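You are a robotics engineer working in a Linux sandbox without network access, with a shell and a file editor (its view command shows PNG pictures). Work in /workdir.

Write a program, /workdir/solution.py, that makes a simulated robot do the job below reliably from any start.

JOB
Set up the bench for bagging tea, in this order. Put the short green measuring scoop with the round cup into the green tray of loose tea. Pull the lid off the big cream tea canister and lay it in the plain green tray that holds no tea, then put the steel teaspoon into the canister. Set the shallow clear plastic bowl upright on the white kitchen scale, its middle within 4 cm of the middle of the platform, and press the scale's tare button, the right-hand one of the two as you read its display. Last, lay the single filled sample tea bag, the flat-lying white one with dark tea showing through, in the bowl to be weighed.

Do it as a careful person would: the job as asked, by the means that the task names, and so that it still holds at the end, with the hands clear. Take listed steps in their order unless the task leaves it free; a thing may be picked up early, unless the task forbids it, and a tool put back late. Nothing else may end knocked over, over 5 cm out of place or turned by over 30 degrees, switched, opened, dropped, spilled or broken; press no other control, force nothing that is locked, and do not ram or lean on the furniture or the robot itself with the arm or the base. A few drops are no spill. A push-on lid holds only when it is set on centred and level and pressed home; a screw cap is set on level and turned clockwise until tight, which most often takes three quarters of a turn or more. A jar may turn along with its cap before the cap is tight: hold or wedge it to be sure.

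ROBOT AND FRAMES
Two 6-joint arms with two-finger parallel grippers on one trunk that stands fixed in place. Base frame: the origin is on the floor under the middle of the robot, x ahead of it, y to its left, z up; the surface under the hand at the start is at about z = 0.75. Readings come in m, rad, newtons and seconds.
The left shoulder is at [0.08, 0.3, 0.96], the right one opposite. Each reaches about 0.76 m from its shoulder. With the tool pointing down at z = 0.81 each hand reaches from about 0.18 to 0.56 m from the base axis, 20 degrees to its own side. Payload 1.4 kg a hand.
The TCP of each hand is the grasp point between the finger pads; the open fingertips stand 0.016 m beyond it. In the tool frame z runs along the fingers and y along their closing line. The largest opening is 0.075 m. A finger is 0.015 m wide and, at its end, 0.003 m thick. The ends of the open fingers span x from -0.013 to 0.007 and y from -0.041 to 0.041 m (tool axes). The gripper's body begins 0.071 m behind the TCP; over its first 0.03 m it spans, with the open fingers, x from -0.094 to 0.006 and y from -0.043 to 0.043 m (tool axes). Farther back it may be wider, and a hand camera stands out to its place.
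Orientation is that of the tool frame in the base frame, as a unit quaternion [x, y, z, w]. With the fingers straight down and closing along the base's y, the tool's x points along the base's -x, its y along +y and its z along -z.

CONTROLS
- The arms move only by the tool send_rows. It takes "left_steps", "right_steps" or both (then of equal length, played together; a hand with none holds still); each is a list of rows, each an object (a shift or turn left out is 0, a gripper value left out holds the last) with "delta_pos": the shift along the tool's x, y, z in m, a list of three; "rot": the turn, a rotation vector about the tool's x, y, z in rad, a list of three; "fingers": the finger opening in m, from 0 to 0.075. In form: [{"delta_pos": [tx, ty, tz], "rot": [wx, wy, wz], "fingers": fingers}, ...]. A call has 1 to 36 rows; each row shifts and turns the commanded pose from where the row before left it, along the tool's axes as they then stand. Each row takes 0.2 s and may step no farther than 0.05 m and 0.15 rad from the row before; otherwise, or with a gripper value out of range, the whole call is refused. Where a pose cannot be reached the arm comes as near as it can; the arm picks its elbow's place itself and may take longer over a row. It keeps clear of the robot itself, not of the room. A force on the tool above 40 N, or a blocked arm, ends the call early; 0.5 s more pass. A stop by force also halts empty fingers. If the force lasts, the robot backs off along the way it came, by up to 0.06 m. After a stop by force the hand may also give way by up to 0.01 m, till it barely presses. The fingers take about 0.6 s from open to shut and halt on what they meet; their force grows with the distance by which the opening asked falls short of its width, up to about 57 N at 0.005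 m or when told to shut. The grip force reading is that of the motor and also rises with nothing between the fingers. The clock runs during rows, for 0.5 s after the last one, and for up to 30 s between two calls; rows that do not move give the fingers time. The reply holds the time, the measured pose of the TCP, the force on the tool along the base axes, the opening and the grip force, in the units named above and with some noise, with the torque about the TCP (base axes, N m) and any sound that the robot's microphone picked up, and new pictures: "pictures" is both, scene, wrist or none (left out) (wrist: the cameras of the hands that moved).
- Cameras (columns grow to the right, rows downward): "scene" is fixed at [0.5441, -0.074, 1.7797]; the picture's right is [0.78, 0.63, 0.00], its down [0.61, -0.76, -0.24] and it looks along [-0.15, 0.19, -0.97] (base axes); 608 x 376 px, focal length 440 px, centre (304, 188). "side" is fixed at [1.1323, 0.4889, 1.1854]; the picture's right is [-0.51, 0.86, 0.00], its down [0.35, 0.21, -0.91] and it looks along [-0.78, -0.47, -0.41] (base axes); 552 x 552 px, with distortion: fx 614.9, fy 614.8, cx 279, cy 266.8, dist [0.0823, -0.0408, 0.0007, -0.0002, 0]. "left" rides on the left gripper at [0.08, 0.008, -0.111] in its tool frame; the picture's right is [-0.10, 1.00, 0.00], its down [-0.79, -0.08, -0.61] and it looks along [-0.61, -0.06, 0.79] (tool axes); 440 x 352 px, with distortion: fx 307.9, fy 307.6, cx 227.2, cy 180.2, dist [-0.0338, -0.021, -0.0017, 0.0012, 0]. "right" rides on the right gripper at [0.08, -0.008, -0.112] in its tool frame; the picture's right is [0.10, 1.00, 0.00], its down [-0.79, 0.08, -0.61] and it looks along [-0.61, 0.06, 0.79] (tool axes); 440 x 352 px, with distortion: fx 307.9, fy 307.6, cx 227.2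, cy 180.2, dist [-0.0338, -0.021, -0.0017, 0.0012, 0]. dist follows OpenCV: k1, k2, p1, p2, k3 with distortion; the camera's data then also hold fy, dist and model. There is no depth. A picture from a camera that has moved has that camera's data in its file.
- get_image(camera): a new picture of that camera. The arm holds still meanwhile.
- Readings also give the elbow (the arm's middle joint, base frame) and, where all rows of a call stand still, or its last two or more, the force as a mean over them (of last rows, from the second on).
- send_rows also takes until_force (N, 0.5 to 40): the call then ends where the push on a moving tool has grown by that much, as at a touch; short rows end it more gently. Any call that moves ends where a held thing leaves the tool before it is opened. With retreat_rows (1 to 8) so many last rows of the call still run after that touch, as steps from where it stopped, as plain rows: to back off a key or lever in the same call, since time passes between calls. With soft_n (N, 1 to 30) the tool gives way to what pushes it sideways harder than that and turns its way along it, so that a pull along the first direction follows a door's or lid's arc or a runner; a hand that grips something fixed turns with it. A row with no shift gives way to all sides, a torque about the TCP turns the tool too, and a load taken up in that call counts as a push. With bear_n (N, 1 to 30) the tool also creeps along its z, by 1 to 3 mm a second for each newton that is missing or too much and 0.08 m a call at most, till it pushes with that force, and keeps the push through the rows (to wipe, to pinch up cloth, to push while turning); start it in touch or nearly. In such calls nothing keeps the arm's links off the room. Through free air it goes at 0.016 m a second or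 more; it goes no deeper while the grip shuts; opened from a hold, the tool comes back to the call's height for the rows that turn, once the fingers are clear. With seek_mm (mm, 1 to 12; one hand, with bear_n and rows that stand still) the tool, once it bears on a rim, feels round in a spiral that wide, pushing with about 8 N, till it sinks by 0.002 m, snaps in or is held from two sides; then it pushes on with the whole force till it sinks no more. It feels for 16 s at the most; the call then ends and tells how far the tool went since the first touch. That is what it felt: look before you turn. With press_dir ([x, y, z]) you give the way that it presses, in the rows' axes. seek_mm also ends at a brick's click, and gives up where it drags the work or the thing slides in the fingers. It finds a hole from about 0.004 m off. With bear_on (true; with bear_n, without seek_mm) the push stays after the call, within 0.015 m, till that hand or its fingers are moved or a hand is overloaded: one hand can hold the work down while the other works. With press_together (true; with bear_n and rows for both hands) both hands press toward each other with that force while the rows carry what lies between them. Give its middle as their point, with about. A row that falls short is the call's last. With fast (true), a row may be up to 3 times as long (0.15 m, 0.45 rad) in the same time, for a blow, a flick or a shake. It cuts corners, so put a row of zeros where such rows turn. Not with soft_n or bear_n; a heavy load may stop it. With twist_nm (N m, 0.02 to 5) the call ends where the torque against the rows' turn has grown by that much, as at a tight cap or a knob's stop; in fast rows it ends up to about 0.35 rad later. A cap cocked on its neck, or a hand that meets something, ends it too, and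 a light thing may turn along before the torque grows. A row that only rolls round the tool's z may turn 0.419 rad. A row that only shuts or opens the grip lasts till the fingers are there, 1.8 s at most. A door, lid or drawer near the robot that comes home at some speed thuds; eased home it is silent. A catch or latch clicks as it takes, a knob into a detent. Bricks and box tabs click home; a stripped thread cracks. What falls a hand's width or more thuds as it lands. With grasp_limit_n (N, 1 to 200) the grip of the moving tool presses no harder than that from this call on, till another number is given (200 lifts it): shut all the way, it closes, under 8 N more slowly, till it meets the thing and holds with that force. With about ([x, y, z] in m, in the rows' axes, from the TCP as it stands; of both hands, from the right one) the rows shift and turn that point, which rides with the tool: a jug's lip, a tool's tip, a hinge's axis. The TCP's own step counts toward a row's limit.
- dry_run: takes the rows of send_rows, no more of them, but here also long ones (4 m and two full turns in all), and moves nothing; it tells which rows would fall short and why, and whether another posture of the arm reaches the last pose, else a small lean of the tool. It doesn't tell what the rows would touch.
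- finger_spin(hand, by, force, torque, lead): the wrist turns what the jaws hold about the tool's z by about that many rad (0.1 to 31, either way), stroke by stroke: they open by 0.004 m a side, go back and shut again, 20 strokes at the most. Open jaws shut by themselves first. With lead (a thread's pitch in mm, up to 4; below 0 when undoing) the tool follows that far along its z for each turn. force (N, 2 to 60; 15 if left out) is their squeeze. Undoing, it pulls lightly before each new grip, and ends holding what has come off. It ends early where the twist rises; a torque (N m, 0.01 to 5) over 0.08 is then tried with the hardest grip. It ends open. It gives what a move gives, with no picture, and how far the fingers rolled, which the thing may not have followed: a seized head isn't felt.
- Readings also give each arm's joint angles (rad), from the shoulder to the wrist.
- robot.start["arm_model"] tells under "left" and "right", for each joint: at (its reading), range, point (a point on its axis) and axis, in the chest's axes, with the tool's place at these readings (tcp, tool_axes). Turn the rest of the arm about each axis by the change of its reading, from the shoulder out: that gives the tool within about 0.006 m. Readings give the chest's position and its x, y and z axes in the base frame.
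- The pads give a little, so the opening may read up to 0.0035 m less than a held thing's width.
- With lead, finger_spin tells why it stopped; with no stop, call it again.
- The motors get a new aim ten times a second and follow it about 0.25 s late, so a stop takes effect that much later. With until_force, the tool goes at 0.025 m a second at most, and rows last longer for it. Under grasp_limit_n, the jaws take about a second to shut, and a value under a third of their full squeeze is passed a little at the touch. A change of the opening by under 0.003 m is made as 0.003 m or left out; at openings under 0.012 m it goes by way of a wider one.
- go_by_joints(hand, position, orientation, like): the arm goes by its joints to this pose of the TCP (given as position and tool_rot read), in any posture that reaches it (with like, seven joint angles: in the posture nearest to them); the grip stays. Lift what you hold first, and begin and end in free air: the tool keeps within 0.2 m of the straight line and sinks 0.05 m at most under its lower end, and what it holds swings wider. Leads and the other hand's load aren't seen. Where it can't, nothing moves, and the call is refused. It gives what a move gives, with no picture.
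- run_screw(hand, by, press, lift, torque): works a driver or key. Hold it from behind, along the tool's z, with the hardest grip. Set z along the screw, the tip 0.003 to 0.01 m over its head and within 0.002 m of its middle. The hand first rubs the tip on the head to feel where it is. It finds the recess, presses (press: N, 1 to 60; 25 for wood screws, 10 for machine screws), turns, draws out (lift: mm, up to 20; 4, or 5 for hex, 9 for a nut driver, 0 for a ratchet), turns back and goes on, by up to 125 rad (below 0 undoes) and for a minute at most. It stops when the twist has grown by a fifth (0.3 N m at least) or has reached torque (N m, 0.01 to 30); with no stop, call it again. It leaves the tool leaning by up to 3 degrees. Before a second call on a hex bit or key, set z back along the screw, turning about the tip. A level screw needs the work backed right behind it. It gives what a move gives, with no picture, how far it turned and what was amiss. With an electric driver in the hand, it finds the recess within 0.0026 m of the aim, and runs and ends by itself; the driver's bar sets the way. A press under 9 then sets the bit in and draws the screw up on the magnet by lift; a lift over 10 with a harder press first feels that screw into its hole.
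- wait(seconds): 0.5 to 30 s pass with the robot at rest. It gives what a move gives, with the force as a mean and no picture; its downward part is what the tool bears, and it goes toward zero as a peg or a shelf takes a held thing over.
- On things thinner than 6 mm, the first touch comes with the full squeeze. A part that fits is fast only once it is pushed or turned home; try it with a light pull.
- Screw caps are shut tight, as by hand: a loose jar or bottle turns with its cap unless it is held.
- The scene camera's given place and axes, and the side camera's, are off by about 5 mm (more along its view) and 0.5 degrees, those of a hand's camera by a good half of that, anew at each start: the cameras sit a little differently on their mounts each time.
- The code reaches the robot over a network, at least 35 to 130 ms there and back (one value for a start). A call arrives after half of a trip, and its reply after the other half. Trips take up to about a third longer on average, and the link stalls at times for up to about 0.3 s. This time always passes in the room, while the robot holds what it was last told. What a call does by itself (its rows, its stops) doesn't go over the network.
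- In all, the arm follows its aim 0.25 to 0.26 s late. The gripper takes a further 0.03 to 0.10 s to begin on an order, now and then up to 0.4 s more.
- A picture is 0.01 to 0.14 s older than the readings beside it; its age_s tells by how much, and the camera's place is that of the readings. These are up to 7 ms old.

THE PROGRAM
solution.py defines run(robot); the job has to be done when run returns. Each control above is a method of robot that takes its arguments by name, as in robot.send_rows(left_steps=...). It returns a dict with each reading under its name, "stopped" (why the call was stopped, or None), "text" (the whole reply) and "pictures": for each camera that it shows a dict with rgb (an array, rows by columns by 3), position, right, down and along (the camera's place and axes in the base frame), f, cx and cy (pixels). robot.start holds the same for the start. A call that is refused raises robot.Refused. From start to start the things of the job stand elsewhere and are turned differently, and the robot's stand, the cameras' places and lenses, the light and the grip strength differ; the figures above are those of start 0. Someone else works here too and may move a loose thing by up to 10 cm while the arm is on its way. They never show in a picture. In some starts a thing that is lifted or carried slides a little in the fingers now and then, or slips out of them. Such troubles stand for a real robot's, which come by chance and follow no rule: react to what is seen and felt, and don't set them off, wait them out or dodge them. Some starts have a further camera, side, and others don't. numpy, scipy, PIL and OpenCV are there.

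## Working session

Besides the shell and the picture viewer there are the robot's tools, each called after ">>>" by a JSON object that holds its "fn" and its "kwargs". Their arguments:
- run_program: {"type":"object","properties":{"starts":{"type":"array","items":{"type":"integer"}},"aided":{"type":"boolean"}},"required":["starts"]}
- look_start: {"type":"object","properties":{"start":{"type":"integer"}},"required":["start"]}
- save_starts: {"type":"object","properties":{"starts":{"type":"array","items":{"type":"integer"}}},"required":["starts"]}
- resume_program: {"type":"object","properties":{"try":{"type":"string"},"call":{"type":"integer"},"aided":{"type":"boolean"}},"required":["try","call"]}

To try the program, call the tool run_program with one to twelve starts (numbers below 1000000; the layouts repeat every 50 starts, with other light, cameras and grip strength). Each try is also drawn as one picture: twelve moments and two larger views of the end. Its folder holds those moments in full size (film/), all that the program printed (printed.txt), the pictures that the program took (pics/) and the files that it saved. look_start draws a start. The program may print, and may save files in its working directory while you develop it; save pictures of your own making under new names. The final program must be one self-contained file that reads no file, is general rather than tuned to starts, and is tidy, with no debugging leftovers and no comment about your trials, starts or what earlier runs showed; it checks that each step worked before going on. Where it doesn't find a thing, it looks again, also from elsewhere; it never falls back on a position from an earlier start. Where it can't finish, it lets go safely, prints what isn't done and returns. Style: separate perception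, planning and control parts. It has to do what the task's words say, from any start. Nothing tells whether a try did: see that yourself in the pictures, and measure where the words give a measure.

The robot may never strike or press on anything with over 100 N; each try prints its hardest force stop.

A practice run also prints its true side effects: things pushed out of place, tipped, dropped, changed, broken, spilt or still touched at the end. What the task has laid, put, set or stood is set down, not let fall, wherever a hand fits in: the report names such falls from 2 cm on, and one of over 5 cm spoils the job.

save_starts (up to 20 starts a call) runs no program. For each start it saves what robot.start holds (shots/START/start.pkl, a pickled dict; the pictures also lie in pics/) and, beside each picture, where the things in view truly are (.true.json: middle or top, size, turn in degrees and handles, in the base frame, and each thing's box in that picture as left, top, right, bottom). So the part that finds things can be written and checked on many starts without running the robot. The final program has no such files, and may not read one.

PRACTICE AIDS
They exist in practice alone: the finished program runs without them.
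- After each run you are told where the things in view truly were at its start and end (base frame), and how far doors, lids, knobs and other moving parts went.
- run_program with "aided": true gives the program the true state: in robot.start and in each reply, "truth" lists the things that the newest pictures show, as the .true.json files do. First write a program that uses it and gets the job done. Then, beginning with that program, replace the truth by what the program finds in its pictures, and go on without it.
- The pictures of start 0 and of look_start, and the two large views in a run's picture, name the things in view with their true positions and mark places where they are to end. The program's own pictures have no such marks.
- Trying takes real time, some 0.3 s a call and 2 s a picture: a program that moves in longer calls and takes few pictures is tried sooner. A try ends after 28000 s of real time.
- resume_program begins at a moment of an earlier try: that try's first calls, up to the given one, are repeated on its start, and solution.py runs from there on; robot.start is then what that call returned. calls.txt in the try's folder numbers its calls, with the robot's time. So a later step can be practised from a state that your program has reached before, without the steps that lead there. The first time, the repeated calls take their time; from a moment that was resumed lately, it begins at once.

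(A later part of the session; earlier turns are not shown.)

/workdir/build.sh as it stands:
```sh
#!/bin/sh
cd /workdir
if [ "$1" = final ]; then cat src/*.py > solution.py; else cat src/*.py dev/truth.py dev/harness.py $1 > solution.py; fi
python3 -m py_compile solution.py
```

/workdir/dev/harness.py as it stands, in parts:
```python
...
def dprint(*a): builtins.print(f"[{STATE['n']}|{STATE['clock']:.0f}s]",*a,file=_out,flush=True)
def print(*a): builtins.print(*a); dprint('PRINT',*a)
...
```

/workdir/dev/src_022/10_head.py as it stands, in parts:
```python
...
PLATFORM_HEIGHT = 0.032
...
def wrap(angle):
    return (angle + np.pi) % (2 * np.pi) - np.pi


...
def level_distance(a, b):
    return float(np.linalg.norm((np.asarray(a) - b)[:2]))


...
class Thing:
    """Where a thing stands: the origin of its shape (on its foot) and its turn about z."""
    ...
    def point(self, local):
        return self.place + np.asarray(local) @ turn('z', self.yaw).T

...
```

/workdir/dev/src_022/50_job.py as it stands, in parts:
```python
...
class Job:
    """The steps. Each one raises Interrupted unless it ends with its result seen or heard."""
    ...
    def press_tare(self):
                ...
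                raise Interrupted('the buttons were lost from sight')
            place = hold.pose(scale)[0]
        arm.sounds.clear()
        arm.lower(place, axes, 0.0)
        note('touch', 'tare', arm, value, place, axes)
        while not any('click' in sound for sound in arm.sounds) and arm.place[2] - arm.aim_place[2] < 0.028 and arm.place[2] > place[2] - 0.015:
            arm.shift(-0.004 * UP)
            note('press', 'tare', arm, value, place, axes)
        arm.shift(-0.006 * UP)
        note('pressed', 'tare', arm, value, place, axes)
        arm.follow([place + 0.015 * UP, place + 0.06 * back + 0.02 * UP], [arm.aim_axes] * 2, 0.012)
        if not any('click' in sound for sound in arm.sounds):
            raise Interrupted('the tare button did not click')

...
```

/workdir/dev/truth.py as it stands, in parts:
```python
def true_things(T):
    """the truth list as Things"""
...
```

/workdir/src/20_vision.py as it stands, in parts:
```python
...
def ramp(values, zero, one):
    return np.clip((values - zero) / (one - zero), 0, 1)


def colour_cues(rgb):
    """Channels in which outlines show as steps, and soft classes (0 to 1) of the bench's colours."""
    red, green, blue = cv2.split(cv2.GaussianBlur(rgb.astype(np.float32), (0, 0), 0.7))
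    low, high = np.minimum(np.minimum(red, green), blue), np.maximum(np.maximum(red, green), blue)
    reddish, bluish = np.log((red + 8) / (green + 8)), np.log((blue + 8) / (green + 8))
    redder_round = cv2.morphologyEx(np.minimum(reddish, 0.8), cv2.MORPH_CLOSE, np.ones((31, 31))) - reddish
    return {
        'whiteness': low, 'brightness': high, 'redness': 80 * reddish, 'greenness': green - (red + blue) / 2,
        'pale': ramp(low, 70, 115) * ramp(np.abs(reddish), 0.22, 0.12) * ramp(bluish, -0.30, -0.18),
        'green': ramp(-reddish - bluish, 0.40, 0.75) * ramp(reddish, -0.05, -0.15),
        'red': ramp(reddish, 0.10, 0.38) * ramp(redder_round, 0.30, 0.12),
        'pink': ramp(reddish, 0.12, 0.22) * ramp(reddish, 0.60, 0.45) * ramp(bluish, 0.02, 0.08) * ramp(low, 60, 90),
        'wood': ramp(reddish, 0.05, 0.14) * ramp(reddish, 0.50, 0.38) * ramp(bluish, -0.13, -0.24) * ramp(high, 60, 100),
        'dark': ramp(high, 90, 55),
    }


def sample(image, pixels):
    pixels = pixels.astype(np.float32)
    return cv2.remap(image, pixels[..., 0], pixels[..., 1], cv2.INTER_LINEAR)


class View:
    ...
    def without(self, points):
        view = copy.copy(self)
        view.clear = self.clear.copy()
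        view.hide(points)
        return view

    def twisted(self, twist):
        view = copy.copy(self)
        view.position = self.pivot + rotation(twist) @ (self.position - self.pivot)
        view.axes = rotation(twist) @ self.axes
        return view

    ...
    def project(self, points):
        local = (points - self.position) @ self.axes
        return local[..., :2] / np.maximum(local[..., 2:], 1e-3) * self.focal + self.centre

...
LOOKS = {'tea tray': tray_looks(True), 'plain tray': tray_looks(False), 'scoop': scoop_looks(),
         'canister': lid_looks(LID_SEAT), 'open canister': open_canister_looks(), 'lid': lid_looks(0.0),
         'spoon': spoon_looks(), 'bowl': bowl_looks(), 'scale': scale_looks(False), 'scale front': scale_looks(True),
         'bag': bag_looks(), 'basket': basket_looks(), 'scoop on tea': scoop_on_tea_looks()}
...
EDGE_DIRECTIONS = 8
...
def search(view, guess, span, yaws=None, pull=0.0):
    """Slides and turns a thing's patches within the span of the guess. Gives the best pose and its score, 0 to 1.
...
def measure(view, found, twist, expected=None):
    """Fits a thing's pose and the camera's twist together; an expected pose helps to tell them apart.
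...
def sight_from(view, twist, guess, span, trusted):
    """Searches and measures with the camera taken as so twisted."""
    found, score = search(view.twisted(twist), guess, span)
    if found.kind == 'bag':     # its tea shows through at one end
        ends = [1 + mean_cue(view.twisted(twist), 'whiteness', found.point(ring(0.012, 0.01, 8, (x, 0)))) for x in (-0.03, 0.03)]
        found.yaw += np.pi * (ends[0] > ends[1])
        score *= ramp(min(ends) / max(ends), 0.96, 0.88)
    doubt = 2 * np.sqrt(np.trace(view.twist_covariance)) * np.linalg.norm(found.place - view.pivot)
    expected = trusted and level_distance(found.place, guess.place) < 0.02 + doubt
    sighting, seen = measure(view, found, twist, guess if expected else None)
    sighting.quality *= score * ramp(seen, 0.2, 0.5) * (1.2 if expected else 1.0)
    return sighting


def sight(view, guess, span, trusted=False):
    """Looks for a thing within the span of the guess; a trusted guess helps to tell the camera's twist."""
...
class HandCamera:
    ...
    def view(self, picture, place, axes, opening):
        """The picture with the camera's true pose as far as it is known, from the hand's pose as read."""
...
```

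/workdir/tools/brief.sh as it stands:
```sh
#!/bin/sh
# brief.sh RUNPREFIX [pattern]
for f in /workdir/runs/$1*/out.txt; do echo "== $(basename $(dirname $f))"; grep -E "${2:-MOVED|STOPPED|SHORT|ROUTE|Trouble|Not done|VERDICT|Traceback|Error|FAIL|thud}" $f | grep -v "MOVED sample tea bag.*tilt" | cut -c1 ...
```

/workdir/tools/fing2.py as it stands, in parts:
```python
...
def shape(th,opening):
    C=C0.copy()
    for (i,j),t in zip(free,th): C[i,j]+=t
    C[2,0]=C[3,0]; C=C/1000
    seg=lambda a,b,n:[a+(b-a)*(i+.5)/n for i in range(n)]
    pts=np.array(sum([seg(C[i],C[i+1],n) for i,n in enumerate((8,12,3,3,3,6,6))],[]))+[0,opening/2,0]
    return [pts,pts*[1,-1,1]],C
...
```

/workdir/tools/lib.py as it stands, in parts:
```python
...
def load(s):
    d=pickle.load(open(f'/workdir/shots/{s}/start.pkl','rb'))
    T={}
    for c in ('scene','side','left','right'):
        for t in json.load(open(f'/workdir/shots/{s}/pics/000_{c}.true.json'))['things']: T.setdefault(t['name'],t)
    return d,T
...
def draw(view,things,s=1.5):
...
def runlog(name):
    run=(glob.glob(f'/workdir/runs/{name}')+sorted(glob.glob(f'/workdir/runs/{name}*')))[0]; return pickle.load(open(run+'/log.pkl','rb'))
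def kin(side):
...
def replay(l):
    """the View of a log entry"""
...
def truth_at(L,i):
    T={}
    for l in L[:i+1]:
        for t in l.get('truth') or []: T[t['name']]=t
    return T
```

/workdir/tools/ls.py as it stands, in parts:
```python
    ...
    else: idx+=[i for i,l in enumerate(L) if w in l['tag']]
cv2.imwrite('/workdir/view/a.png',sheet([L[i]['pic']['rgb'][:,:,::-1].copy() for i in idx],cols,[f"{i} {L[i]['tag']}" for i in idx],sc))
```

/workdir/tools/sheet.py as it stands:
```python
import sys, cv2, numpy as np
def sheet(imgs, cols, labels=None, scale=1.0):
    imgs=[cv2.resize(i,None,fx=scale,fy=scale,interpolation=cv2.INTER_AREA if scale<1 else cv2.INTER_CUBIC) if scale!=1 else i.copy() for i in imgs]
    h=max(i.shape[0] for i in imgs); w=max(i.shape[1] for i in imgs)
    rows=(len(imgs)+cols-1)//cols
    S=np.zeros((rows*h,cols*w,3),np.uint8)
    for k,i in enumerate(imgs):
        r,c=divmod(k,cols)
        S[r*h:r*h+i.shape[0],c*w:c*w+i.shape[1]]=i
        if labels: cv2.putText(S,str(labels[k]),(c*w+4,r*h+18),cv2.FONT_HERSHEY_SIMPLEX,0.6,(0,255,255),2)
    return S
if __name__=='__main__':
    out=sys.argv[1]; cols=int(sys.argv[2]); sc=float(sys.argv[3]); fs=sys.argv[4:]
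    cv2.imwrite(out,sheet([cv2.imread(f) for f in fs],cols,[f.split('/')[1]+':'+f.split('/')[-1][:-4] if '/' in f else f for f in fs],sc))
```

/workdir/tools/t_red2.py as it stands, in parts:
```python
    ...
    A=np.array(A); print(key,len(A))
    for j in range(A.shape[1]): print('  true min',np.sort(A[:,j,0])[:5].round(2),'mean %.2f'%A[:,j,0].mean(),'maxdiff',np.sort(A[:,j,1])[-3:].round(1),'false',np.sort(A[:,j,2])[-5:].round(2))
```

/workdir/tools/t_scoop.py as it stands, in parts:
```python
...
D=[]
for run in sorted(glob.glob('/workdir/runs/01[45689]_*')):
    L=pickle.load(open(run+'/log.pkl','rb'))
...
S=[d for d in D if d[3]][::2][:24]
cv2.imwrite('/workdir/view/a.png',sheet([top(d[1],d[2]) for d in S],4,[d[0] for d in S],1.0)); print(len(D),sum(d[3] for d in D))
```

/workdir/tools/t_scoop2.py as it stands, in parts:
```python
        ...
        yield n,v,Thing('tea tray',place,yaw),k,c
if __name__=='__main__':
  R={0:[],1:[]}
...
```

```bash
cd /workdir && sed -i 's/score \* ramp(seen, 0.2, 0.5)/score * ramp(seen, 0.2, 0.4)/' src/20_vision.py && for s in 101 67 55; do grep -E "tare|SOUND|scale front|steps" runs/023_start$s/out.txt | tail -n 22 | grep -B20 -A3 "pressed" | sed 's/open.*T/T/' | cut -c1-170; echo; done
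```

```text
[63|75s] SOUND heard: pop
[80|91s]     steps z/press/f 13/0/2 11/1/2 6/0/2 1/0/1 -1/0/1 -1/5/2 -2/8/3
[106|125s]     steps z/press/f 16/0/2 10/-1/2 6/-2/1 5/1/3 5/5/4 4/8/6 4/12/6
[127|146s]     steps z/press/f 14/0/3 9/0/2 5/-1/3 3/0/2 0/1/3 -4/1/3 -7/1/3 -9/4/3 -12/4/3
[150|175s]     steps z/press/f 12/0/2 7/0/2 4/0/2
[172|196s]     steps z/press/f 18/0/1 12/-2/1 7/-2/2 3/-2/1 1/0/3 -1/0/1 -2/3/2 -2/7/4
[178|205s]    see#27 r scale front q1.11 [626 -54 754] yaw-15 err [-3 10  4] 0 tw [-0.2  0.2 -0.3]
[184|216s]    see#30 r scale front q1.11 [626 -57 752] yaw-15 err [-3  7  2] -0 tw [-0.   0.   0.1]
[184|216s] hold tare right -0.35 [533 -42 791] pit15 lat1 roll-56 rm0.50
[188|219s]    conf#31 r scale front q0.99 [627 -58 753] yaw-16 err [-2  6  3] -1 tw [0.1 0.  0. ]
[193|224s]    conf#32 r scale front q0.99 [628 -59 754] yaw-16 err [-1  5  4] -1 tw [0. 0. 0.]
[201|230s]     steps z/press/f 22/0/1 16/-2/1 13/0/1 10/0/2 4/-2/1 2/0/2
[201|230s]   touch tare err [ 0  0 -1] deg [ 0.2 -0.4 -0.1] lead [-1 -3 -9] f [-3.2 -0.8  2.1] T[539 -51 772] yaw0 tilt0 z
[202|231s] SOUND heard: click
[202|231s]   press tare err [ 0  1 -1] deg [ 0.3 -0.5 -0. ] lead [ -1  -3 -12] f [-1.1 -1.2  3.1] T[539 -51 772] yaw0 tilt0 z
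[203|232s]   pressed tare err [ 0  0 -2] deg [ 0.2 -0.6 -0.1] lead [ -1  -3 -17] f [-4.6 -2.1  4.3] T[540 -51 771] yaw0 tilt0 z
[207|240s]    see#33 r scale front q1.13 [626 -60 753] yaw-16 err [-3  4  3] -1 tw [-0.1  0.2 -0.1]
[233|268s]     steps z/press/f 23/0/2 18/0/2 14/0/2 10/0/2 6/0/3 3/0/4 3/3/9 1/6/16 1/10/20 1/14/25
[248|283s]     steps z/press/f 13/0/3 9/0/1 5/0/2

[66|76s] SOUND heard: pop
[67|77s] SOUND heard: snap
[68|78s] SOUND heard: pop
[86|94s]     steps z/press/f 13/0/1 9/0/1 5/0/2 3/1/1 0/2/2 0/5/2 -1/9/2
[113|128s]     steps z/press/f 14/0/2 11/0/2 6/0/2 2/0/4 2/3/4 2/7/5 1/10/7 1/14/8
[134|150s]     steps z/press/f 15/0/2 11/0/4 7/0/3 4/0/4 0/0/2 -3/1/3 -7/1/3 -12/0/3
[156|178s]     steps z/press/f 14/0/3 10/0/1 5/-1/0
[176|197s]     steps z/press/f 12/0/2 8/0/2 4/0/1 1/0/2 -3/0/1 -6/0/2 -6/3/3 -7/6/2
[182|206s]    see#27 r scale front q1.12 [578 -67 750] yaw-16 err [-1 -3  0] -1 tw [ 0. -0.  0.]
[188|215s]    see#30 r scale front q1.13 [579 -66 750] yaw-15 err [ 0 -2  0] -0 tw [ 0.  -0.  -0.2]
[188|215s] hold tare right -0.28 [487 -52 789] pit15 lat1 roll-27 rm0.54
[194|221s]    conf#31 r scale front q0.96 [578 -66 751] yaw-15 err [-1 -2  1] -0 tw [0.1 0.  0. ]
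[197|223s]    conf#32 r scale front q0.97 [578 -67 751] yaw-15 err [-1 -3  1] -0 tw [0.1 0.1 0. ]
[202|228s]     steps z/press/f 17/0/2 12/-1/2 9/0/3 5/0/2
[202|228s]   touch tare err [0 0 1] deg [ 0.3 -0.2  0. ] lead [-2 -1 -7] f [0.8 1.3 1.7] T[489 -51 772] yaw0 tilt0 z
[203|229s] SOUND heard: click
[203|229s]   press tare err [ 0  0 -2] deg [ 0.4 -0.4  0. ] lead [-2 -2 -8] f [-0.2  0.4  2.4] T[489 -51 772] yaw0 tilt0 z
[204|229s]   pressed tare err [ 0  0 -3] deg [ 0.3 -0.5 -0.1] lead [ -2  -2 -13] f [2.  0.9 4.9] T[490 -51 771] yaw0 tilt0 z
[208|236s]    see#33 r scale front q1.14 [579 -67 750] yaw-15 err [ 0 -3  0] -0 tw [-0.  0.  0.]
[229|260s]     steps z/press/f 14/0/4 9/0/2 5/0/2 2/0/4 1/3/7 1/7/16 1/11/23
[247|277s]     steps z/press/f 20/0/2 15/0/2 11/0/2 6/-1/2

[67|79s]     steps z/press/f 14/0/1 11/0/3 5/0/2 2/0/3
[68|81s] SOUND heard: pop
[88|99s]     steps z/press/f 15/0/1 11/0/1 7/0/0 3/0/2 0/0/1 -3/1/2 -4/4/1 -4/8/4
[113|134s]     steps z/press/f 13/0/3 8/-1/2 4/0/3 0/0/3 0/2/7 0/6/10 0/10/13 0/14/17
[137|159s]     steps z/press/f 15/0/2 11/0/3 7/0/0 2/-1/3 0/0/2 -4/0/2 -9/-1/2 -12/0/4 -12/1/2 -12/3/3 -12/5/2 -12/7/3
[160|189s]     steps z/press/f 14/0/2 10/0/1 6/0/2 2/0/2
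[180|208s]     steps z/press/f 14/0/1 9/-1/1 6/0/1 2/0/2 -2/-1/2 -5/0/1 -8/0/1 -8/2/2
[186|217s]    see#27 r scale front q1.13 [ 627 -163  750] yaw-14 err [-2  1  0] 0 tw [0. 0. 0.]
[192|226s]    see#30 r scale front q1.13 [ 628 -166  750] yaw-14 err [-1 -2  0] 1 tw [ 0.1 -0.   0.1]
[192|226s] hold tare right -0.31 [ 536 -153  789] pit15 lat1 roll-41 rm0.50
[198|232s]    conf#31 r scale front q0.94 [ 629 -165  750] yaw-14 err [ 0 -1  0] 1 tw [0.  0.1 0. ]
[202|235s]    conf#32 r scale front q0.97 [ 629 -166  750] yaw-14 err [ 0 -2  0] 1 tw [0.1 0.2 0.1]
[207|240s]     steps z/press/f 15/0/1 10/0/2 6/0/0 1/-1/1
[207|240s]   touch tare err [-1  0 -2] deg [0.1 0.8 0.2] lead [ 3  1 -5] f [-6.  -1.6  2.2] T[ 539 -151  772] yaw0 tilt0 z
[208|240s]   press tare err [-1  0 -2] deg [0.1 0.8 0.2] lead [ 3  1 -9] f [-1.6 -1.6  2.5] T[ 539 -151  772] yaw0 tilt0 z
[209|241s] SOUND heard: click
[209|241s]   press tare err [-1 -1 -2] deg [0.1 0.9 0.1] lead [  2   2 -12] f [-2.   0.4  3.5] T[ 539 -151  772] yaw0 tilt0 z
[210|242s]   pressed tare err [-1 -1 -3] deg [0.  0.7 0.2] lead [  2   1 -17] f [-0.7  0.6  6.5] T[ 540 -151  771] yaw0 tilt0 z
[214|249s]    see#33 r scale front q1.12 [ 628 -164  750] yaw-15 err [-1  0  0] 0 tw [-0.1  0.1 -0. ]
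[236|273s]     steps z/press/f 14/0/1 10/0/2 6/0/2 2/0/4 2/3/9 2/7/16 1/10/23 1/14/28
[251|288s]     steps z/press/f 13/0/2 9/0/2 6/0/2
```

```bash
cd /workdir && sed -i 's/arm.shift(-0.006 \* UP)$/arm.shift(-0.009 * UP)/' src/50_job.py && grep -n "0.009 \* UP" src/50_job.py && cat > dev/inj_bowl.py <<'EOF'

# ---- emulated troubles: the bowl is first set off the middle, and later judged off it once more ----
_bowl_rests=bowl_rests; INJ={'off':True,'late':True}
def bowl_rests(scale,n):
    r=_bowl_rests(scale,n)
    if INJ['off']: r.spots=scale.point([[0.004,0.031,PLATFORM_HEIGHT]])
    return r
_on=Job.bowl_is_on_scale
def on(self,tol):
    INJ['off']=False; r=_on(self,tol)
    if 'bag' in self.moved and INJ['late']: INJ['late']=False; dprint('INJECT off'); return False
    return r
Job.bowl_is_on_scale=on
EOF
./build.sh dev/inj_bowl.py
```

```text
268:        arm.shift(-0.009 * UP)
```

>>> {"fn": "run_program", "kwargs": {"starts": [57,58,73], "aided": true}}

```text
start 57: the program ran to its end; ended at 339 s after 300 calls; force stops 0; side effects: none; picture: runs/024_start57/film.png
truly, at the start (base frame, m): measuring scoop middle [0.635, 0.228, 0.767], turned -123.0 degrees; tea tray middle [0.652, 0.07, 0.78], turned -88.0 degrees; stock canister middle [0.402, 0.222, 0.8], turned -104.0 degrees; spare tray top [0.641, 0.236, 0.754], turned -87.0 degrees; teaspoon middle [0.4, -0.1, 0.757], turned 0.0 degrees; weighing bowl middle [0.42, 0.05, 0.769], turned -90.0 degrees; scale platform top [0.579, -0.114, 0.782], turned -90.0 degrees; tare button middle [0.489, -0.101, 0.772], slid to -0.0 (shut 0.0, open 0.002); sample tea bag middle [0.39, -0.25, 0.757], turned -90.0 degrees; lid middle [0.402, 0.222, 0.858], turned -104.0 degrees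; empty tea bag middle [0.517, -0.258, 0.754]; filled tea bag middle [0.553, 0.373, 0.825], turned -89.0 degrees; empty tea bag middle [0.527, -0.256, 0.758]; empty tea bag middle [0.526, -0.252, 0.756]; empty tea bag middle [0.534, -0.262, 0.756]; empty tea bag middle [0.537, -0.266, 0.757]
truly, at the end (base frame, m): measuring scoop middle [0.586, 0.071, 0.783], turned -169.0 degrees; tea tray middle [0.652, 0.07, 0.78], turned -89.0 degrees; stock canister middle [0.402, 0.223, 0.8], turned -104.0 degrees; spare tray top [0.641, 0.235, 0.754], turned -87.0 degrees; teaspoon middle [0.398, 0.194, 0.816], turned 72.0 degrees; weighing bowl middle [0.596, -0.105, 0.801], turned -79.0 degrees; scale platform top [0.579, -0.114, 0.782], turned -90.0 degrees; tare button middle [0.489, -0.101, 0.772], slid to -0.0 (shut 0.0, open 0.002); sample tea bag middle [0.602, -0.102, 0.794]; empty tea bag middle [0.517, -0.258, 0.754]; empty tea bag middle [0.527, -0.256, 0.758]; empty tea bag middle [0.526, -0.252, 0.756]; empty tea bag middle [0.534, -0.262, 0.756]; empty tea bag middle [0.537, -0.266, 0.757]; filled tea bag middle [0.56, 0.45, 0.825], turned -89.0 degrees; filled tea bag middle [0.567, 0.524, 0.826], turned -89.0 degrees
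truly, parts that move: tare button slides from 0 (shut) to 2 (open) mm: -0 at the start, -0 to 1.5 on the way, -0 at the end; power button slides from 0 (shut) to 2 (open) mm: -0 at the start, -0 to -0 on the way, -0 at the end
The bench is set up.

start 58: the program ran to its end; ended at 348 s after 304 calls; force stops 0; side effects: none; picture: runs/024_start58/film.png
truly, at the start (base frame, m): measuring scoop middle [0.635, 0.228, 0.767], turned -123.0 degrees; tea tray middle [0.652, 0.07, 0.78], turned -88.0 degrees; stock canister middle [0.42, 0.22, 0.8], turned -90.0 degrees; spare tray top [0.641, 0.236, 0.754], turned -87.0 degrees; teaspoon middle [0.39, -0.121, 0.757], turned -94.0 degrees; weighing bowl middle [0.42, 0.05, 0.769], turned -90.0 degrees; scale platform top [0.579, -0.114, 0.782], turned -90.0 degrees; tare button middle [0.489, -0.101, 0.772], slid to -0.0 (shut 0.0, open 0.002); sample tea bag middle [0.39, -0.25, 0.757], turned -90.0 degrees; lid middle [0.42, 0.22, 0.858], turned -90.0 degrees; empty tea bag middle [0.517, -0.258, 0.754]; empty tea bag middle [0.527, -0.256, 0.758]; empty tea bag middle [0.526, -0.252, 0.756]; empty tea bag middle [0.534, -0.262, 0.756]; empty tea bag middle [0.537, -0.266, 0.757]; filled tea bag middle [0.553, 0.373, 0.825], turned -89.0 degrees
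truly, at the end (base frame, m): measuring scoop middle [0.583, 0.072, 0.782], turned -169.0 degrees; tea tray middle [0.652, 0.07, 0.78], turned -89.0 degrees; stock canister middle [0.42, 0.22, 0.8], turned -90.0 degrees; spare tray top [0.641, 0.237, 0.754], turned -87.0 degrees; teaspoon middle [0.447, 0.224, 0.814], turned -158.0 degrees; weighing bowl middle [0.588, -0.102, 0.801], turned -85.0 degrees; scale platform top [0.579, -0.114, 0.782], turned -90.0 degrees; tare button middle [0.489, -0.101, 0.772], slid to -0.0 (shut 0.0, open 0.002); sample tea bag middle [0.597, -0.099, 0.794]; empty tea bag middle [0.517, -0.258, 0.752]; empty tea bag middle [0.527, -0.256, 0.758]; empty tea bag middle [0.526, -0.252, 0.756]; empty tea bag middle [0.534, -0.262, 0.756]; empty tea bag middle [0.537, -0.266, 0.757]; filled tea bag middle [0.56, 0.45, 0.825], turned -89.0 degrees; filled tea bag middle [0.567, 0.524, 0.826], turned -89.0 degrees
truly, parts that move: tare button slides from 0 (shut) to 2 (open) mm: -0 at the start, -0 to 1.5 on the way, -0 at the end; power button slides from 0 (shut) to 2 (open) mm: -0 at the start, -0 to -0 on the way, -0 at the end
The bench is set up.

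start 73: the program ran to its end; ended at 385 s after 338 calls; force stops 0; side effects: none; picture: runs/024_start73/film.png
truly, at the start (base frame, m): measuring scoop middle [0.685, 0.178, 0.767], turned -123.0 degrees; tea tray middle [0.702, 0.02, 0.78], turned -88.0 degrees; stock canister middle [0.438, 0.171, 0.8], turned -3.0 degrees; spare tray top [0.691, 0.186, 0.754], turned -87.0 degrees; teaspoon middle [0.45, -0.15, 0.757], turned 0.0 degrees; weighing bowl middle [0.47, 0.0, 0.769], turned -90.0 degrees; scale platform top [0.629, -0.164, 0.782], turned -90.0 degrees; tare button middle [0.539, -0.151, 0.772], slid to -0.0 (shut 0.0, open 0.002); sample tea bag middle [0.44, -0.3, 0.757], turned -90.0 degrees; lid middle [0.438, 0.171, 0.858], turned -3.0 degrees; empty tea bag middle [0.567, -0.308, 0.754]; empty tea bag middle [0.576, -0.302, 0.756]; empty tea bag middle [0.577, -0.306, 0.758]; filled tea bag middle [0.603, 0.323, 0.825], turned -89.0 degrees; empty tea bag middle [0.587, -0.316, 0.757]; filled tea bag middle [0.623, 0.324, 0.825], turned -90.0 degrees
truly, at the end (base frame, m): measuring scoop middle [0.645, 0.021, 0.779], turned -172.0 degrees; tea tray middle [0.702, 0.021, 0.78], turned -89.0 degrees; stock canister middle [0.438, 0.171, 0.8], turned -3.0 degrees; spare tray top [0.691, 0.186, 0.754], turned -87.0 degrees; teaspoon middle [0.433, 0.164, 0.807], turned 29.0 degrees; weighing bowl middle [0.637, -0.154, 0.801], turned -65.0 degrees; scale platform top [0.629, -0.164, 0.782], turned -90.0 degrees; tare button middle [0.539, -0.151, 0.772], slid to -0.0 (shut 0.0, open 0.002); sample tea bag middle [0.643, -0.151, 0.795]; empty tea bag middle [0.567, -0.308, 0.754]; empty tea bag middle [0.577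, -0.306, 0.758]; empty tea bag middle [0.576, -0.302, 0.756]; empty tea bag middle [0.587, -0.316, 0.757]; power button middle [0.545, -0.131, 0.772], slid to -0.0 (shut 0.0, open 0.002); filled tea bag middle [0.617, 0.474, 0.826], turned -89.0 degrees; pink basket middle [0.647, -0.312, 0.786], turned -91.0 degrees
truly, parts that move: tare button slides from 0 (shut) to 2 (open) mm: -0 at the start, -0 to 1.5 on the way, -0 at the end; power button slides from 0 (shut) to 2 (open) mm: -0 at the start, -0 to -0 on the way, -0 at the end
Trouble: the scoop was lost from sight.
The bench is set up.
```

```bash
cd /workdir && tools/brief.sh 024 "MOVED|STOPPED|SHORT|ROUTE|Trouble|Not done|VERDICT|Traceback|Error|FAIL|thud|INJECT|JUDGE bowl|hold bowl|left bowl|lifted bowl"; sed -n 1,45p runs/024_start73/out.txt | cut -c1-150
```

```text
== 024_start57
[138|160s] hold bowl right -0.03 [374  -5 777] pit22 lat12 roll89 rm0.45
[152|175s]   lifted bowl err [0 0 0] deg [0. 0. 0.] lead [3 3 9] f [-0.3  1.2 -4.3] open 4.5 19.3 T[419  48 803] yaw-91 tilt4 z[776 829]
[169|191s]   left bowl err [ 5  3 51] deg [ 0.8 -0.5  0.3] lead [ 0  1 10] f [-0.5 -0.3 -2.8] open 30.4 0.0 T[592 -90 801] yaw-90 tilt0 z[782 820]
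[174|199s]    JUDGE bowl 0.031 [ 9 30 26]
[208|236s]    JUDGE bowl 0.032 [ 8 31 27]
[255|290s]    JUDGE bowl 0.030 [ 9 28 26]
[255|290s] INJECT off
[259|298s] hold bowl right -0.14 [ 529 -113  810] pit22 lat12 roll89 rm0.43
[273|313s]   lifted bowl err [0 0 0] deg [0. 0. 0.] lead [ 4  4 10] f [-2.3 -0.2 -3.3] open 4.5 18.8 T[592 -93 835] yaw-92 tilt4 z[809 861]
[293|329s]   left bowl err [ 3  0 49] deg [ 0.6 -0.2  0.4] lead [ 1  4 10] f [-2.8 -0.1 -3.7] open 29.4 0.1 T[ 596 -105  801] yaw-79 tilt0 z[782 820]
[298|337s]    JUDGE bowl 0.022 [16 15 27]
[300|339s] VERDICT ok bowl 19 scoop tilt 10 bag 7 shifts {}
== 024_start58
[141|172s] hold bowl right -0.03 [361  -1 788] pit22 lat12 roll89 rm0.49
[154|187s]   lifted bowl err [0 0 0] deg [0. 0. 0.] lead [ 4  3 10] f [ 1.4  0.8 -3.3] open 4.1 18.1 T[422  45 801] yaw-94 tilt4 z[775 828]
[173|205s]   left bowl err [ 3  1 52] deg [ 0.4 -1.   0.3] lead [ 2  0 10] f [ 0.7  1.4 -2.9] open 29.9 0.0 T[593 -88 801] yaw-95 tilt0 z[782 820]
[178|212s]    JUDGE bowl 0.032 [ 9 31 30]
[210|248s]    JUDGE bowl 0.032 [ 8 31 30]
[260|301s]    JUDGE bowl 0.032 [10 31 31]
[260|301s] INJECT off
[264|307s] hold bowl right -0.03 [ 522 -109  818] pit22 lat12 roll89 rm0.46
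[277|322s]   lifted bowl err [0 0 0] deg [0. 0. 0.] lead [ 5  3 13] f [ 0.   0.3 -4.2] open 3.8 16.3 T[595 -93 834] yaw-97 tilt5 z[806 862]
[297|339s]   left bowl err [ 5  1 53] deg [ 0.8 -2.2  0.1] lead [ 2  1 10] f [ 1.4  1.2 -3.2] open 29.7 0.1 T[ 588 -102  801] yaw-85 tilt0 z[782 820]
[302|346s]    JUDGE bowl 0.016 [ 9 13 31]
[304|348s] VERDICT ok bowl 15 scoop tilt 5 bag 9 shifts {}
== 024_start73
[14|22s] MOVED measuring scoop [685 178 767] -> [711 193 767] tilt 0 hands [664 190 826] [ 258 -337 1002]
[15|24s]    conf#4 l scoop q0.38 FAIL [688 185 753] yaw16 err [-29 -18  -1] -43 tw [-0.1 -0.1  0.2]
[23|32s]    conf#6 l scoop q0.33 FAIL [687 185 753] yaw-126 err [-30 -18  -1] -5 tw [-0.1 -0.1  0.1]
[31|40s]    conf#8 l scoop q0.33 FAIL [688 185 753] yaw-126 err [-29 -19  -1] -5 tw [ 0.  -0.1  0.1]
[31|40s] PRINT Trouble: the scoop was lost from sight.
[173|203s]    see#30 S spoon q0.19 FAIL [ 501 -349  750] yaw141 err [  69 -513    3] -68
[178|212s] hold bowl right -0.03 [403 -40 785] pit22 lat12 roll89 rm0.52
[191|226s]   lifted bowl err [0 0 0] deg [0. 0. 0.] lead [3 2 8] f [-3.3 -3.6 -1.7] open 4.3 18.3 T[469  -3 804] yaw-91 tilt4 z[776 831]
[210|244s]   left bowl err [ 5  2 53] deg [ 0.3 -0.8  0.3] lead [ 3 -1 12] f [-3.  -0.7 -2.4] open 30.1 0.1 T[ 643 -137  801] yaw-74 tilt0 z[782 820]
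[215|251s]    JUDGE bowl 0.027 [ 9 26 33]
[250|289s]    JUDGE bowl 0.030 [ 8 29 33]
[301|344s]    JUDGE bowl 0.029 [10 27 33]
[301|344s] INJECT off
[305|351s] hold bowl right -0.04 [ 566 -150  815] pit22 lat12 roll89 rm0.53
[317|364s]   lifted bowl err [0 0 0] deg [0. 0. 0.] lead [ 4  2 16] f [ 0.2 -0.5 -3.5] open 4.0 23.0 T[ 644 -142  835] yaw-78 tilt4 z[808 862]
[331|377s]   left bowl err [ 3  0 76] deg [ 0.2 -1.6  0.2] lead [ 1  1 10] f [ 0.5 -0.4 -4.2] open 30.1 0.0 T[ 637 -154  801] yaw-65 tilt0 z[782 820]
[336|383s]    JUDGE bowl 0.012 [ 9  8 30]
[338|385s] VERDICT ok bowl 13 scoop tilt 15 bag 7 shifts {}
[6|7s]    see#0 S tea tray q0.89 [695  23 748] yaw2 err [-7  3 -2] -0
[6|7s]    see#0 S plain tray q0.90 [684 189 748] yaw3 err [-7  3 -2] 0
[6|7s]    see#0 S scoop q0.77 [684 191 754] yaw-124 err [-7  3  0] -1
[6|7s]    see#0 S canister q0.78 [432 174 750] yaw-0 err [-6  3  0] 
[6|7s]    see#0 S spoon q0.95 [ 440 -147  750] yaw-0 err [-10   3   0] -0
[6|7s]    see#0 S bowl q1.00 [463   3 752] yaw-0 err [-7  3  2] 
[6|7s]    see#0 S scale q0.91 [ 622 -160  750] yaw-14 err [-7  4  0] 0
[6|7s]    see#0 S basket q0.98 [ 639 -308  751] yaw-1 err [-8  4  1] -0
[6|7s]    see#0 S bag q0.97 [ 433 -296  750] yaw-1 err [-7  4  0] -1
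[9|15s]    see#2 l tea tray q1.00 [702  13 750] yaw-180 err [ 0 -7  0] -2 tw [-0.   2.5  2.4]
[11|20s]    see#3 l scoop q0.79 [692 189 753] yaw16 err [ 1  1 -1] -41 tw [-0.1 -0.1  0.3]
[11|20s] hold scoop left -1.11 [665 188 777] pit25 lat23 roll93 rm0.31
[14|22s] MOVED measuring scoop [685 178 767] -> [711 193 767] tilt 0 hands [664 190 826] [ 258 -337 1002]
[15|24s]    conf#4 l scoop q0.38 FAIL [688 185 753] yaw16 err [-29 -18  -1] -43 tw [-0.1 -0.1  0.2]
[19|28s]    see#5 l scoop q0.78 [692 189 752] yaw-126 err [-25 -14  -2] -5 tw [-0.  -0.1  0. ]
[19|28s] hold scoop left -1.36 [665 189 777] pit25 lat23 roll93 rm0.30
[23|32s]    conf#6 l scoop q0.33 FAIL [687 185 753] yaw-126 err [-30 -18  -1] -5 tw [-0.1 -0.1  0.1]
[26|35s]    see#7 l scoop q0.80 [691 188 752] yaw-126 err [-26 -15  -2] -5 tw [ 0.  -0.1  0.1]
[26|35s] hold scoop left -1.58 [664 188 777] pit25 lat23 roll93 rm0.31
[31|40s]    conf#8 l scoop q0.33 FAIL [688 185 753] yaw-126 err [-29 -19  -1] -5 tw [ 0.  -0.1  0.1]
[31|40s] PRINT Trouble: the scoop was lost from sight.
[36|48s]    like#9 scoop -0.02
[36|48s]    see#9 S scoop q0.83 [709 207 754] yaw-119 err [-8  4  0] 2
[38|52s]    see#10 l tea tray q0.83 [689  14 750] yaw1 err [-13  -6   0] -1 tw [-0.1  0.3  0. ]
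[40|57s]    see#11 l scoop q0.98 [716 203 754] yaw21 err [-1  0  0] -38 tw [-0.  -0.1  0.1]
[40|57s] hold scoop left -1.81 [688 197 778] pit29 lat21 roll106 rm0.29
[44|61s]    conf#12 l scoop q0.74 [716 198 757] yaw18 err [-1 -5  3] -41 tw [-0.1 -0.1  0.2]
[52|68s]     steps z/press/f 10/0/0 8/1/2 5/2/2 6/7/2
[52|68s]   at scoop err [3 0 7] deg [-0.1 -0.1 -0.2] lead [-2 -1 -6] f [-1.  -1.3  1.4] open 23.9 0.1 T[711 193 767] yaw-121 tilt0 z[754 779]
[53|70s]   shut scoop err [ 2 -1  6] deg [-0.1  0.2 -0.4] lead [-2 -1 -5] f [-1.1  0.1  0.5] open 3.7 24.7 T[714 193 768] yaw-122 tilt16 z[745 792]
[56|73s]   lifted scoop err [0 0 0] deg [0. 0. 0.] lead [ 2  1 14] f [13.  -3.8 -2.3] open 3.7 24.2 T[717 192 799] yaw-122 tilt16 z[775 823]
[56|73s] release scoop left -0.68 [624  31 793] pit36 lat9 roll62 rm0.42
[60|77s]   over scoop err [-1  2 54] deg [0.1 0.7 0.5] lead [ 1 -2  6] f [ 5.5 -2.9 -0.1] open 3.7 24.0 T[637  22 824] yaw-176 tilt15 z[802 846]
[72|87s]     steps z/press/f 18/0/0 12/-1/2 10/0/4 9/3/3 6/4/3 4/6/3
[72|87s]   down scoop err [ 4 -1  5] deg [-0.9 -1.6 -0.4] lead [-10   3 -15] f [ 0.5 -0.9  1.2] open 3.7 23.7 T[642  17 776] yaw-177 tilt17 z[753 799]
[75|91s]   left scoop err [ 3 -2 58] deg [-0.7 -1.2 -0.5] lead [ 1 -3 16] f [-6.   2.9 -1.9] open 23.6 0.0 T[643  19 781] yaw-172 tilt16 z[756 805]
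[78|95s]    see#15 l tea tray q0.69 [687  16 751] yaw1 err [-15  -4   1] 0 tw [-0.1  0.3 -0.1]
[78|95s]    JUDGE scoop 0.904 [-30  -1  18]
[82|103s]    see#17 l canister q0.98 [440 168 749] yaw-0 err [ 2 -3 -1]  tw [0. 0. 0.]
[82|103s] hold canister left -0.25 [433 171 878] pit40 lat-0 roll-0 rm0.80
[85|107s]    conf#18 l canister q0.75 [440 167 754] yaw-0 err [ 2 -4  4]  tw [0. 0. 0.]
[93|114s]     steps z/press/f 14/0/1 11/0/2 7/0/2 1/0/2
[93|114s]   at canister err [0 0 0] deg [0.1 0.1 0.1] lead [-1  1 -4] f [-1.1 -0.1  2.2] open 45.9 0.1 T[438 171 858] yaw-3 tilt0 z[836 880]
[94|115s] SOUND heard: pop
[94|115s]   shut canister err [ 0  1 -1] deg [0.1 0.1 0.2] lead [-1  1 -3] f [-0.1 -0.1  1.6] open 19.8 58.7 T[438 171 857] yaw-3 tilt0 z[835 879]
```

```bash
cd /workdir/tools && cat > fitv.py <<'EOF'
"""fitv.py RUN cols scale idx,idx : logged sightings drawn"""
from lib import *
L=runlog(sys.argv[1]); ims=[]; idx=[int(w) for w in sys.argv[4].split(',')]
for i in idx:
    l=L[i]; v=replay(l); S=l.get('sights',[])
    if S: v=v.twisted(S[-1][7])
    ims.append(draw(v,[Thing(x[0],x[5],x[6]) for x in S],float(sys.argv[3])))
cv2.imwrite('/workdir/view/a.png',sheet(ims,int(sys.argv[2]),[f"{i} {L[i]['tag']}" for i in idx],1.0))
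EOF
python3 fitv.py 024_start73 3 1.2 3,4,5,10,11,12
```

```text
(no output)
```

View /workdir/view/a.png

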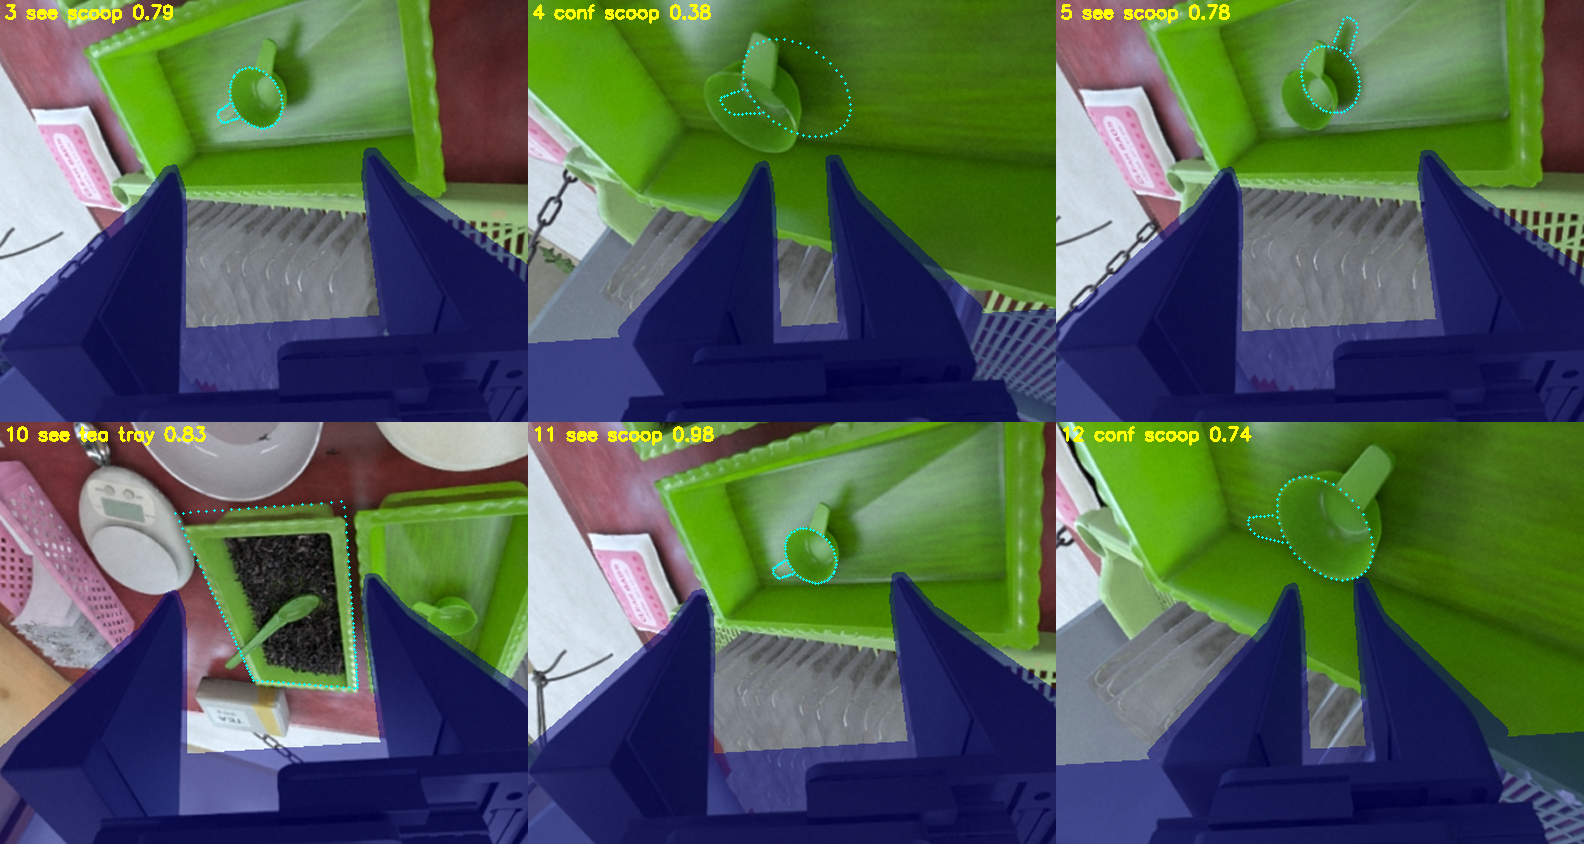

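```bash
cd /workdir/tools && cat > t_edge.py <<'EOF'
from lib import *
import lib
_am=lib.agreement_maps
def variant(chs,c):
    def am(view,patch,xs,ys,foot):
        if patch.cue!='edge': return _am(view,patch,xs,ys,foot)
        pixels = view.project(np.stack(np.broadcast_arrays(xs, ys[:, None], foot + patch.points[0, 2]), -1))
        sq=0; nm=0
        for f in chs:
            shade = cv2.GaussianBlur(sample(f(view.cues), pixels), (0, 0), 0.7)
            slope = cv2.Sobel(shade, cv2.CV_32F, 1, 0) + 1j * cv2.Sobel(shade, cv2.CV_32F, 0, 1)
            sq=sq+slope**2; nm=nm+np.abs(slope)**2
        doubled=sq/(nm+c**2)
        angles = np.arange(EDGE_DIRECTIONS) * np.pi / EDGE_DIRECTIONS
        maps = [0.5 + 0.5 * (doubled * np.exp(-2j * angle)).real.astype(np.float32) for angle in angles]
        return 0.5 + (np.array(maps) - 0.5) * sample(view.clear, pixels)
    return am
B_=lambda c:c['brightness']; W_=lambda c:c['whiteness']
VAR={'old':_am,'bw15':variant([B_,W_],15),'bw25':variant([B_,W_],25),'bw35':variant([B_,W_],35)}
if __name__=='__main__':
  LOOKS['scoop'].sure=0; res={}
  for run in sorted(glob.glob('/workdir/runs/01[45689]_*')+glob.glob('/workdir/runs/02[034]_*')):
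    L=pickle.load(open(run+'/log.pkl','rb'))
    for i,l in enumerate(L):
        for x in l.get('sights',[]):
            if x[0]=='scoop' and np.max(x[3])>0.02 and (l['cam']!='scene' or (i==0 and run[-1] in '02468')):
                T=truth_at(L,i); t=true_things(T)['scoop']; g=Thing('scoop',x[1],x[2],0.754); v=replay(l); row=[]
                if T['measuring scoop'].get('tilt',0)>5 or t.place[2]>0.76: continue
                for n,f in VAR.items():
                    lib.agreement_maps=f; s=sight(v,g,x[3],x[4])
                    row.append([s.quality,1000*level_distance(s.thing.place,t.place),np.degrees(abs(wrap(s.thing.yaw-t.yaw)))])
                row=np.array(row); res.setdefault(l['cam']=='scene',[]).append(row)
                if row[:,2].max()>25 or np.ptp(row[:,1])>4: print(run[14:],i,l['cam'],row.round(2).ravel(),flush=True)
  for k,A in res.items():
    A=np.array(A); print('scene',k,len(A)); print('minq',A[:,:,0].min(0),'meanq',A[:,:,0].mean(0),'bad yaw',(A[:,:,2]>25).sum(0))
EOF
grep -n "scoop" ../dev/truth.py; time timeout 570 python3 t_edge.py
```

```text
11:    if 'measuring scoop' in T:
12:        y=Y('measuring scoop'); out['scoop']=Thing('scoop',foot('measuring scoop')-0.0118*direction(y),y)
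014_start5 3 left [  0.91   1.25 146.97   0.85   1.59   1.74   0.84   1.59   1.74   0.84   1.59   1.74]
016_start23 3 left [  0.78   1.69 145.15   0.9    1.46   1.83   0.89   1.21   1.93   0.88   1.21   1.93]
016_start25 5 left [ 0.65 23.46  2.85  0.81  3.24  0.57  0.8   3.24  0.57  0.78  3.03  0.54]
024_start73 3 left [  0.8    0.87 140.05   0.93   0.5    1.31   0.93   0.5    1.31   0.92   0.5    1.31]
024_start73 5 left [ 0.8  28.19  4.88  0.91  3.61  1.07  0.91  3.61  1.07  0.9   3.61  1.07]
024_start73 7 left [ 0.8  29.79  5.35  0.95  5.03  1.91  0.94  5.03  1.91  0.93  5.03  1.91]
024_start73 11 left [  0.98   0.75 142.78   1.02   0.91   0.98   1.01   0.91   0.98   1.     0.91   0.98]
scene False 65
minq [0.648 0.7   0.694 0.685] meanq [0.901 0.938 0.931 0.922] bad yaw [4 0 0 0]
scene True 24
minq [0.745 0.774 0.749 0.734] meanq [0.823 0.848 0.836 0.823] bad yaw [0 0 0 0]
real	1m44.617s
user	1m40.223s
sys	0m2.980s
```

```bash
cd /workdir/tools && cat > t_edge2.py <<'EOF'
from t_edge import *
VAR={'old':VAR['old'],'new':variant([B_,W_],20)}
kinds=sys.argv[1].split(',')
for k in LOOKS: LOOKS[k].sure=0
res={}
for run in sorted(glob.glob('/workdir/runs/018_*')+glob.glob('/workdir/runs/02[34]_*')):
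    L=pickle.load(open(run+'/log.pkl','rb'))
    for i,l in enumerate(L):
        for x in l.get('sights',[]):
            if x[0] in kinds and (l['cam']!='scene' or i==0 or x[0]!='scoop'):
                k=x[0]; g=Thing(k,x[1],x[2],0.754 if k=='scoop' else 0.75); v=replay(l); row=[]; conf=np.max(x[3])<0.02
                if x[8]<0.5: continue
                for n,f in VAR.items():
                    lib.agreement_maps=f
                    if conf:
                        fo,sc=search(v,g,0.016,g.yaw+np.radians([-4,0,4]),pull=0.25); s,seen=measure(v,fo,np.zeros(3),g); s.quality*=ramp(sc,.45,.6); fq=sc
                    else:
                        s=sight(v,g,x[3],x[4])
                        v2=v.without(Thing(k,x[5],x[6]).point(np.concatenate([p.points for p in LOOKS[k].patches]+[p.points for p in LOOKS[k].outlines])*[1.1,1.1,1]))
                        fq=sight(v2,g,x[3],x[4]).quality
                    row.append([s.quality,1000*level_distance(s.thing.place,x[5]),fq])
                res.setdefault((k,'scene' if l['cam']=='scene' else 'conf' if conf else 'hand'),[]).append(row)
for key,A in res.items():
    A=np.array(A); print(key,len(A))
    for j in range(A.shape[1]): print('  true min',np.sort(A[:,j,0])[:4].round(2),'mean %.2f'%A[:,j,0].mean(),'maxdiff',np.sort(A[:,j,1])[-3:].round(1),'false' if key[1]!='conf' else 'minscore',(np.sort(A[:,j,2])[-4:] if key[1]!='conf' else np.sort(A[:,j,2])[:4]).round(2))
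EOF
(timeout 570 python3 t_edge2.py "scoop,open canister" > /tmp/o1.txt 2>&1 &) ; time timeout 570 python3 t_edge2.py "scale,scale front"; sleep 5; cat /tmp/o1.txt
```

```text
('scale', 'scene') 23
  true min [0.81 0.82 0.83 0.85] mean 0.89 maxdiff [0. 0. 0.] false [0.37 0.38 0.38 0.39]
  true min [0.81 0.82 0.82 0.85] mean 0.89 maxdiff [0.  0.  0.1] false [0.36 0.37 0.38 0.39]
('scale', 'hand') 23
  true min [1.05 1.07 1.07 1.07] mean 1.10 maxdiff [0.3 0.4 0.8] false [0.25 0.29 0.33 0.35]
  true min [1.05 1.07 1.07 1.07] mean 1.10 maxdiff [0.3 0.4 0.8] false [0.24 0.25 0.3  0.35]
('scale front', 'hand') 68
  true min [0.95 0.99 1.03 1.03] mean 1.12 maxdiff [0.4 0.7 0.7] false [0.39 0.41 0.44 0.48]
  true min [0.95 0.99 1.03 1.03] mean 1.11 maxdiff [0.4 0.7 0.7] false [0.39 0.41 0.44 0.48]
('scale front', 'conf') 46
  true min [0.78 0.84 0.91 0.91] mean 0.96 maxdiff [0.1 0.1 0.1] minscore [0.76 0.8  0.82 0.83]
  true min [0.78 0.84 0.91 0.91] mean 0.96 maxdiff [0.1 0.1 0.1] minscore [0.77 0.8  0.82 0.83]
('scale front', 'scene') 3
  true min [0.71 0.82 0.83] mean 0.79 maxdiff [0. 0. 0.] false [0.26 0.29 0.52]
  true min [0.71 0.82 0.83] mean 0.79 maxdiff [0. 0. 0.] false [0.25 0.29 0.52]
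('scoop', 'scene') 23
  true min [0.76 0.77 0.77 0.78] mean 0.82 maxdiff [0. 0. 0.] false [0.6  0.62 0.65 0.7 ]
  true min [0.78 0.8  0.8  0.81] mean 0.84 maxdiff [0.1 0.1 0.1] false [0.58 0.58 0.59 0.59]
('scoop', 'hand') 28
  true min [0.74 0.77 0.8  0.8 ] mean 0.92 maxdiff [0.6 0.6 0.6] false [0.45 0.47 0.48 0.82]
  true min [0.77 0.85 0.86 0.89] mean 0.96 maxdiff [ 0.8 24.8 25.2] false [0.47 0.47 0.48 0.83]
('scoop', 'conf') 23
  true min [0.77 0.79 0.83 0.85] mean 0.90 maxdiff [0.4 0.5 0.8] minscore [0.79 0.84 0.84 0.84]
  true min [0.77 0.8  0.83 0.85] mean 0.91 maxdiff [0.4 0.5 0.8] minscore [0.8  0.83 0.84 0.85]
('open canister', 'scene') 25
  true min [0.71 0.92 0.93 0.93] mean 0.95 maxdiff [0. 0. 0.] false [0.38 0.39 0.4  0.43]
  true min [0.67 0.92 0.93 0.93] mean 0.95 maxdiff [0.  0.1 0.4] false [0.38 0.39 0.4  0.44]
('open canister', 'hand') 47
  true min [1.05 1.08 1.08 1.09] mean 1.14 maxdiff [0.3 0.3 0.5] false [0.35 0.36 0.37 0.39]
  true min [1.06 1.08 1.09 1.09] mean 1.15 maxdiff [0.3 0.3 0.5] false [0.36 0.37 0.39 0.4 ]
real	4m0.537s
user	3m57.181s
sys	0m3.027s
```

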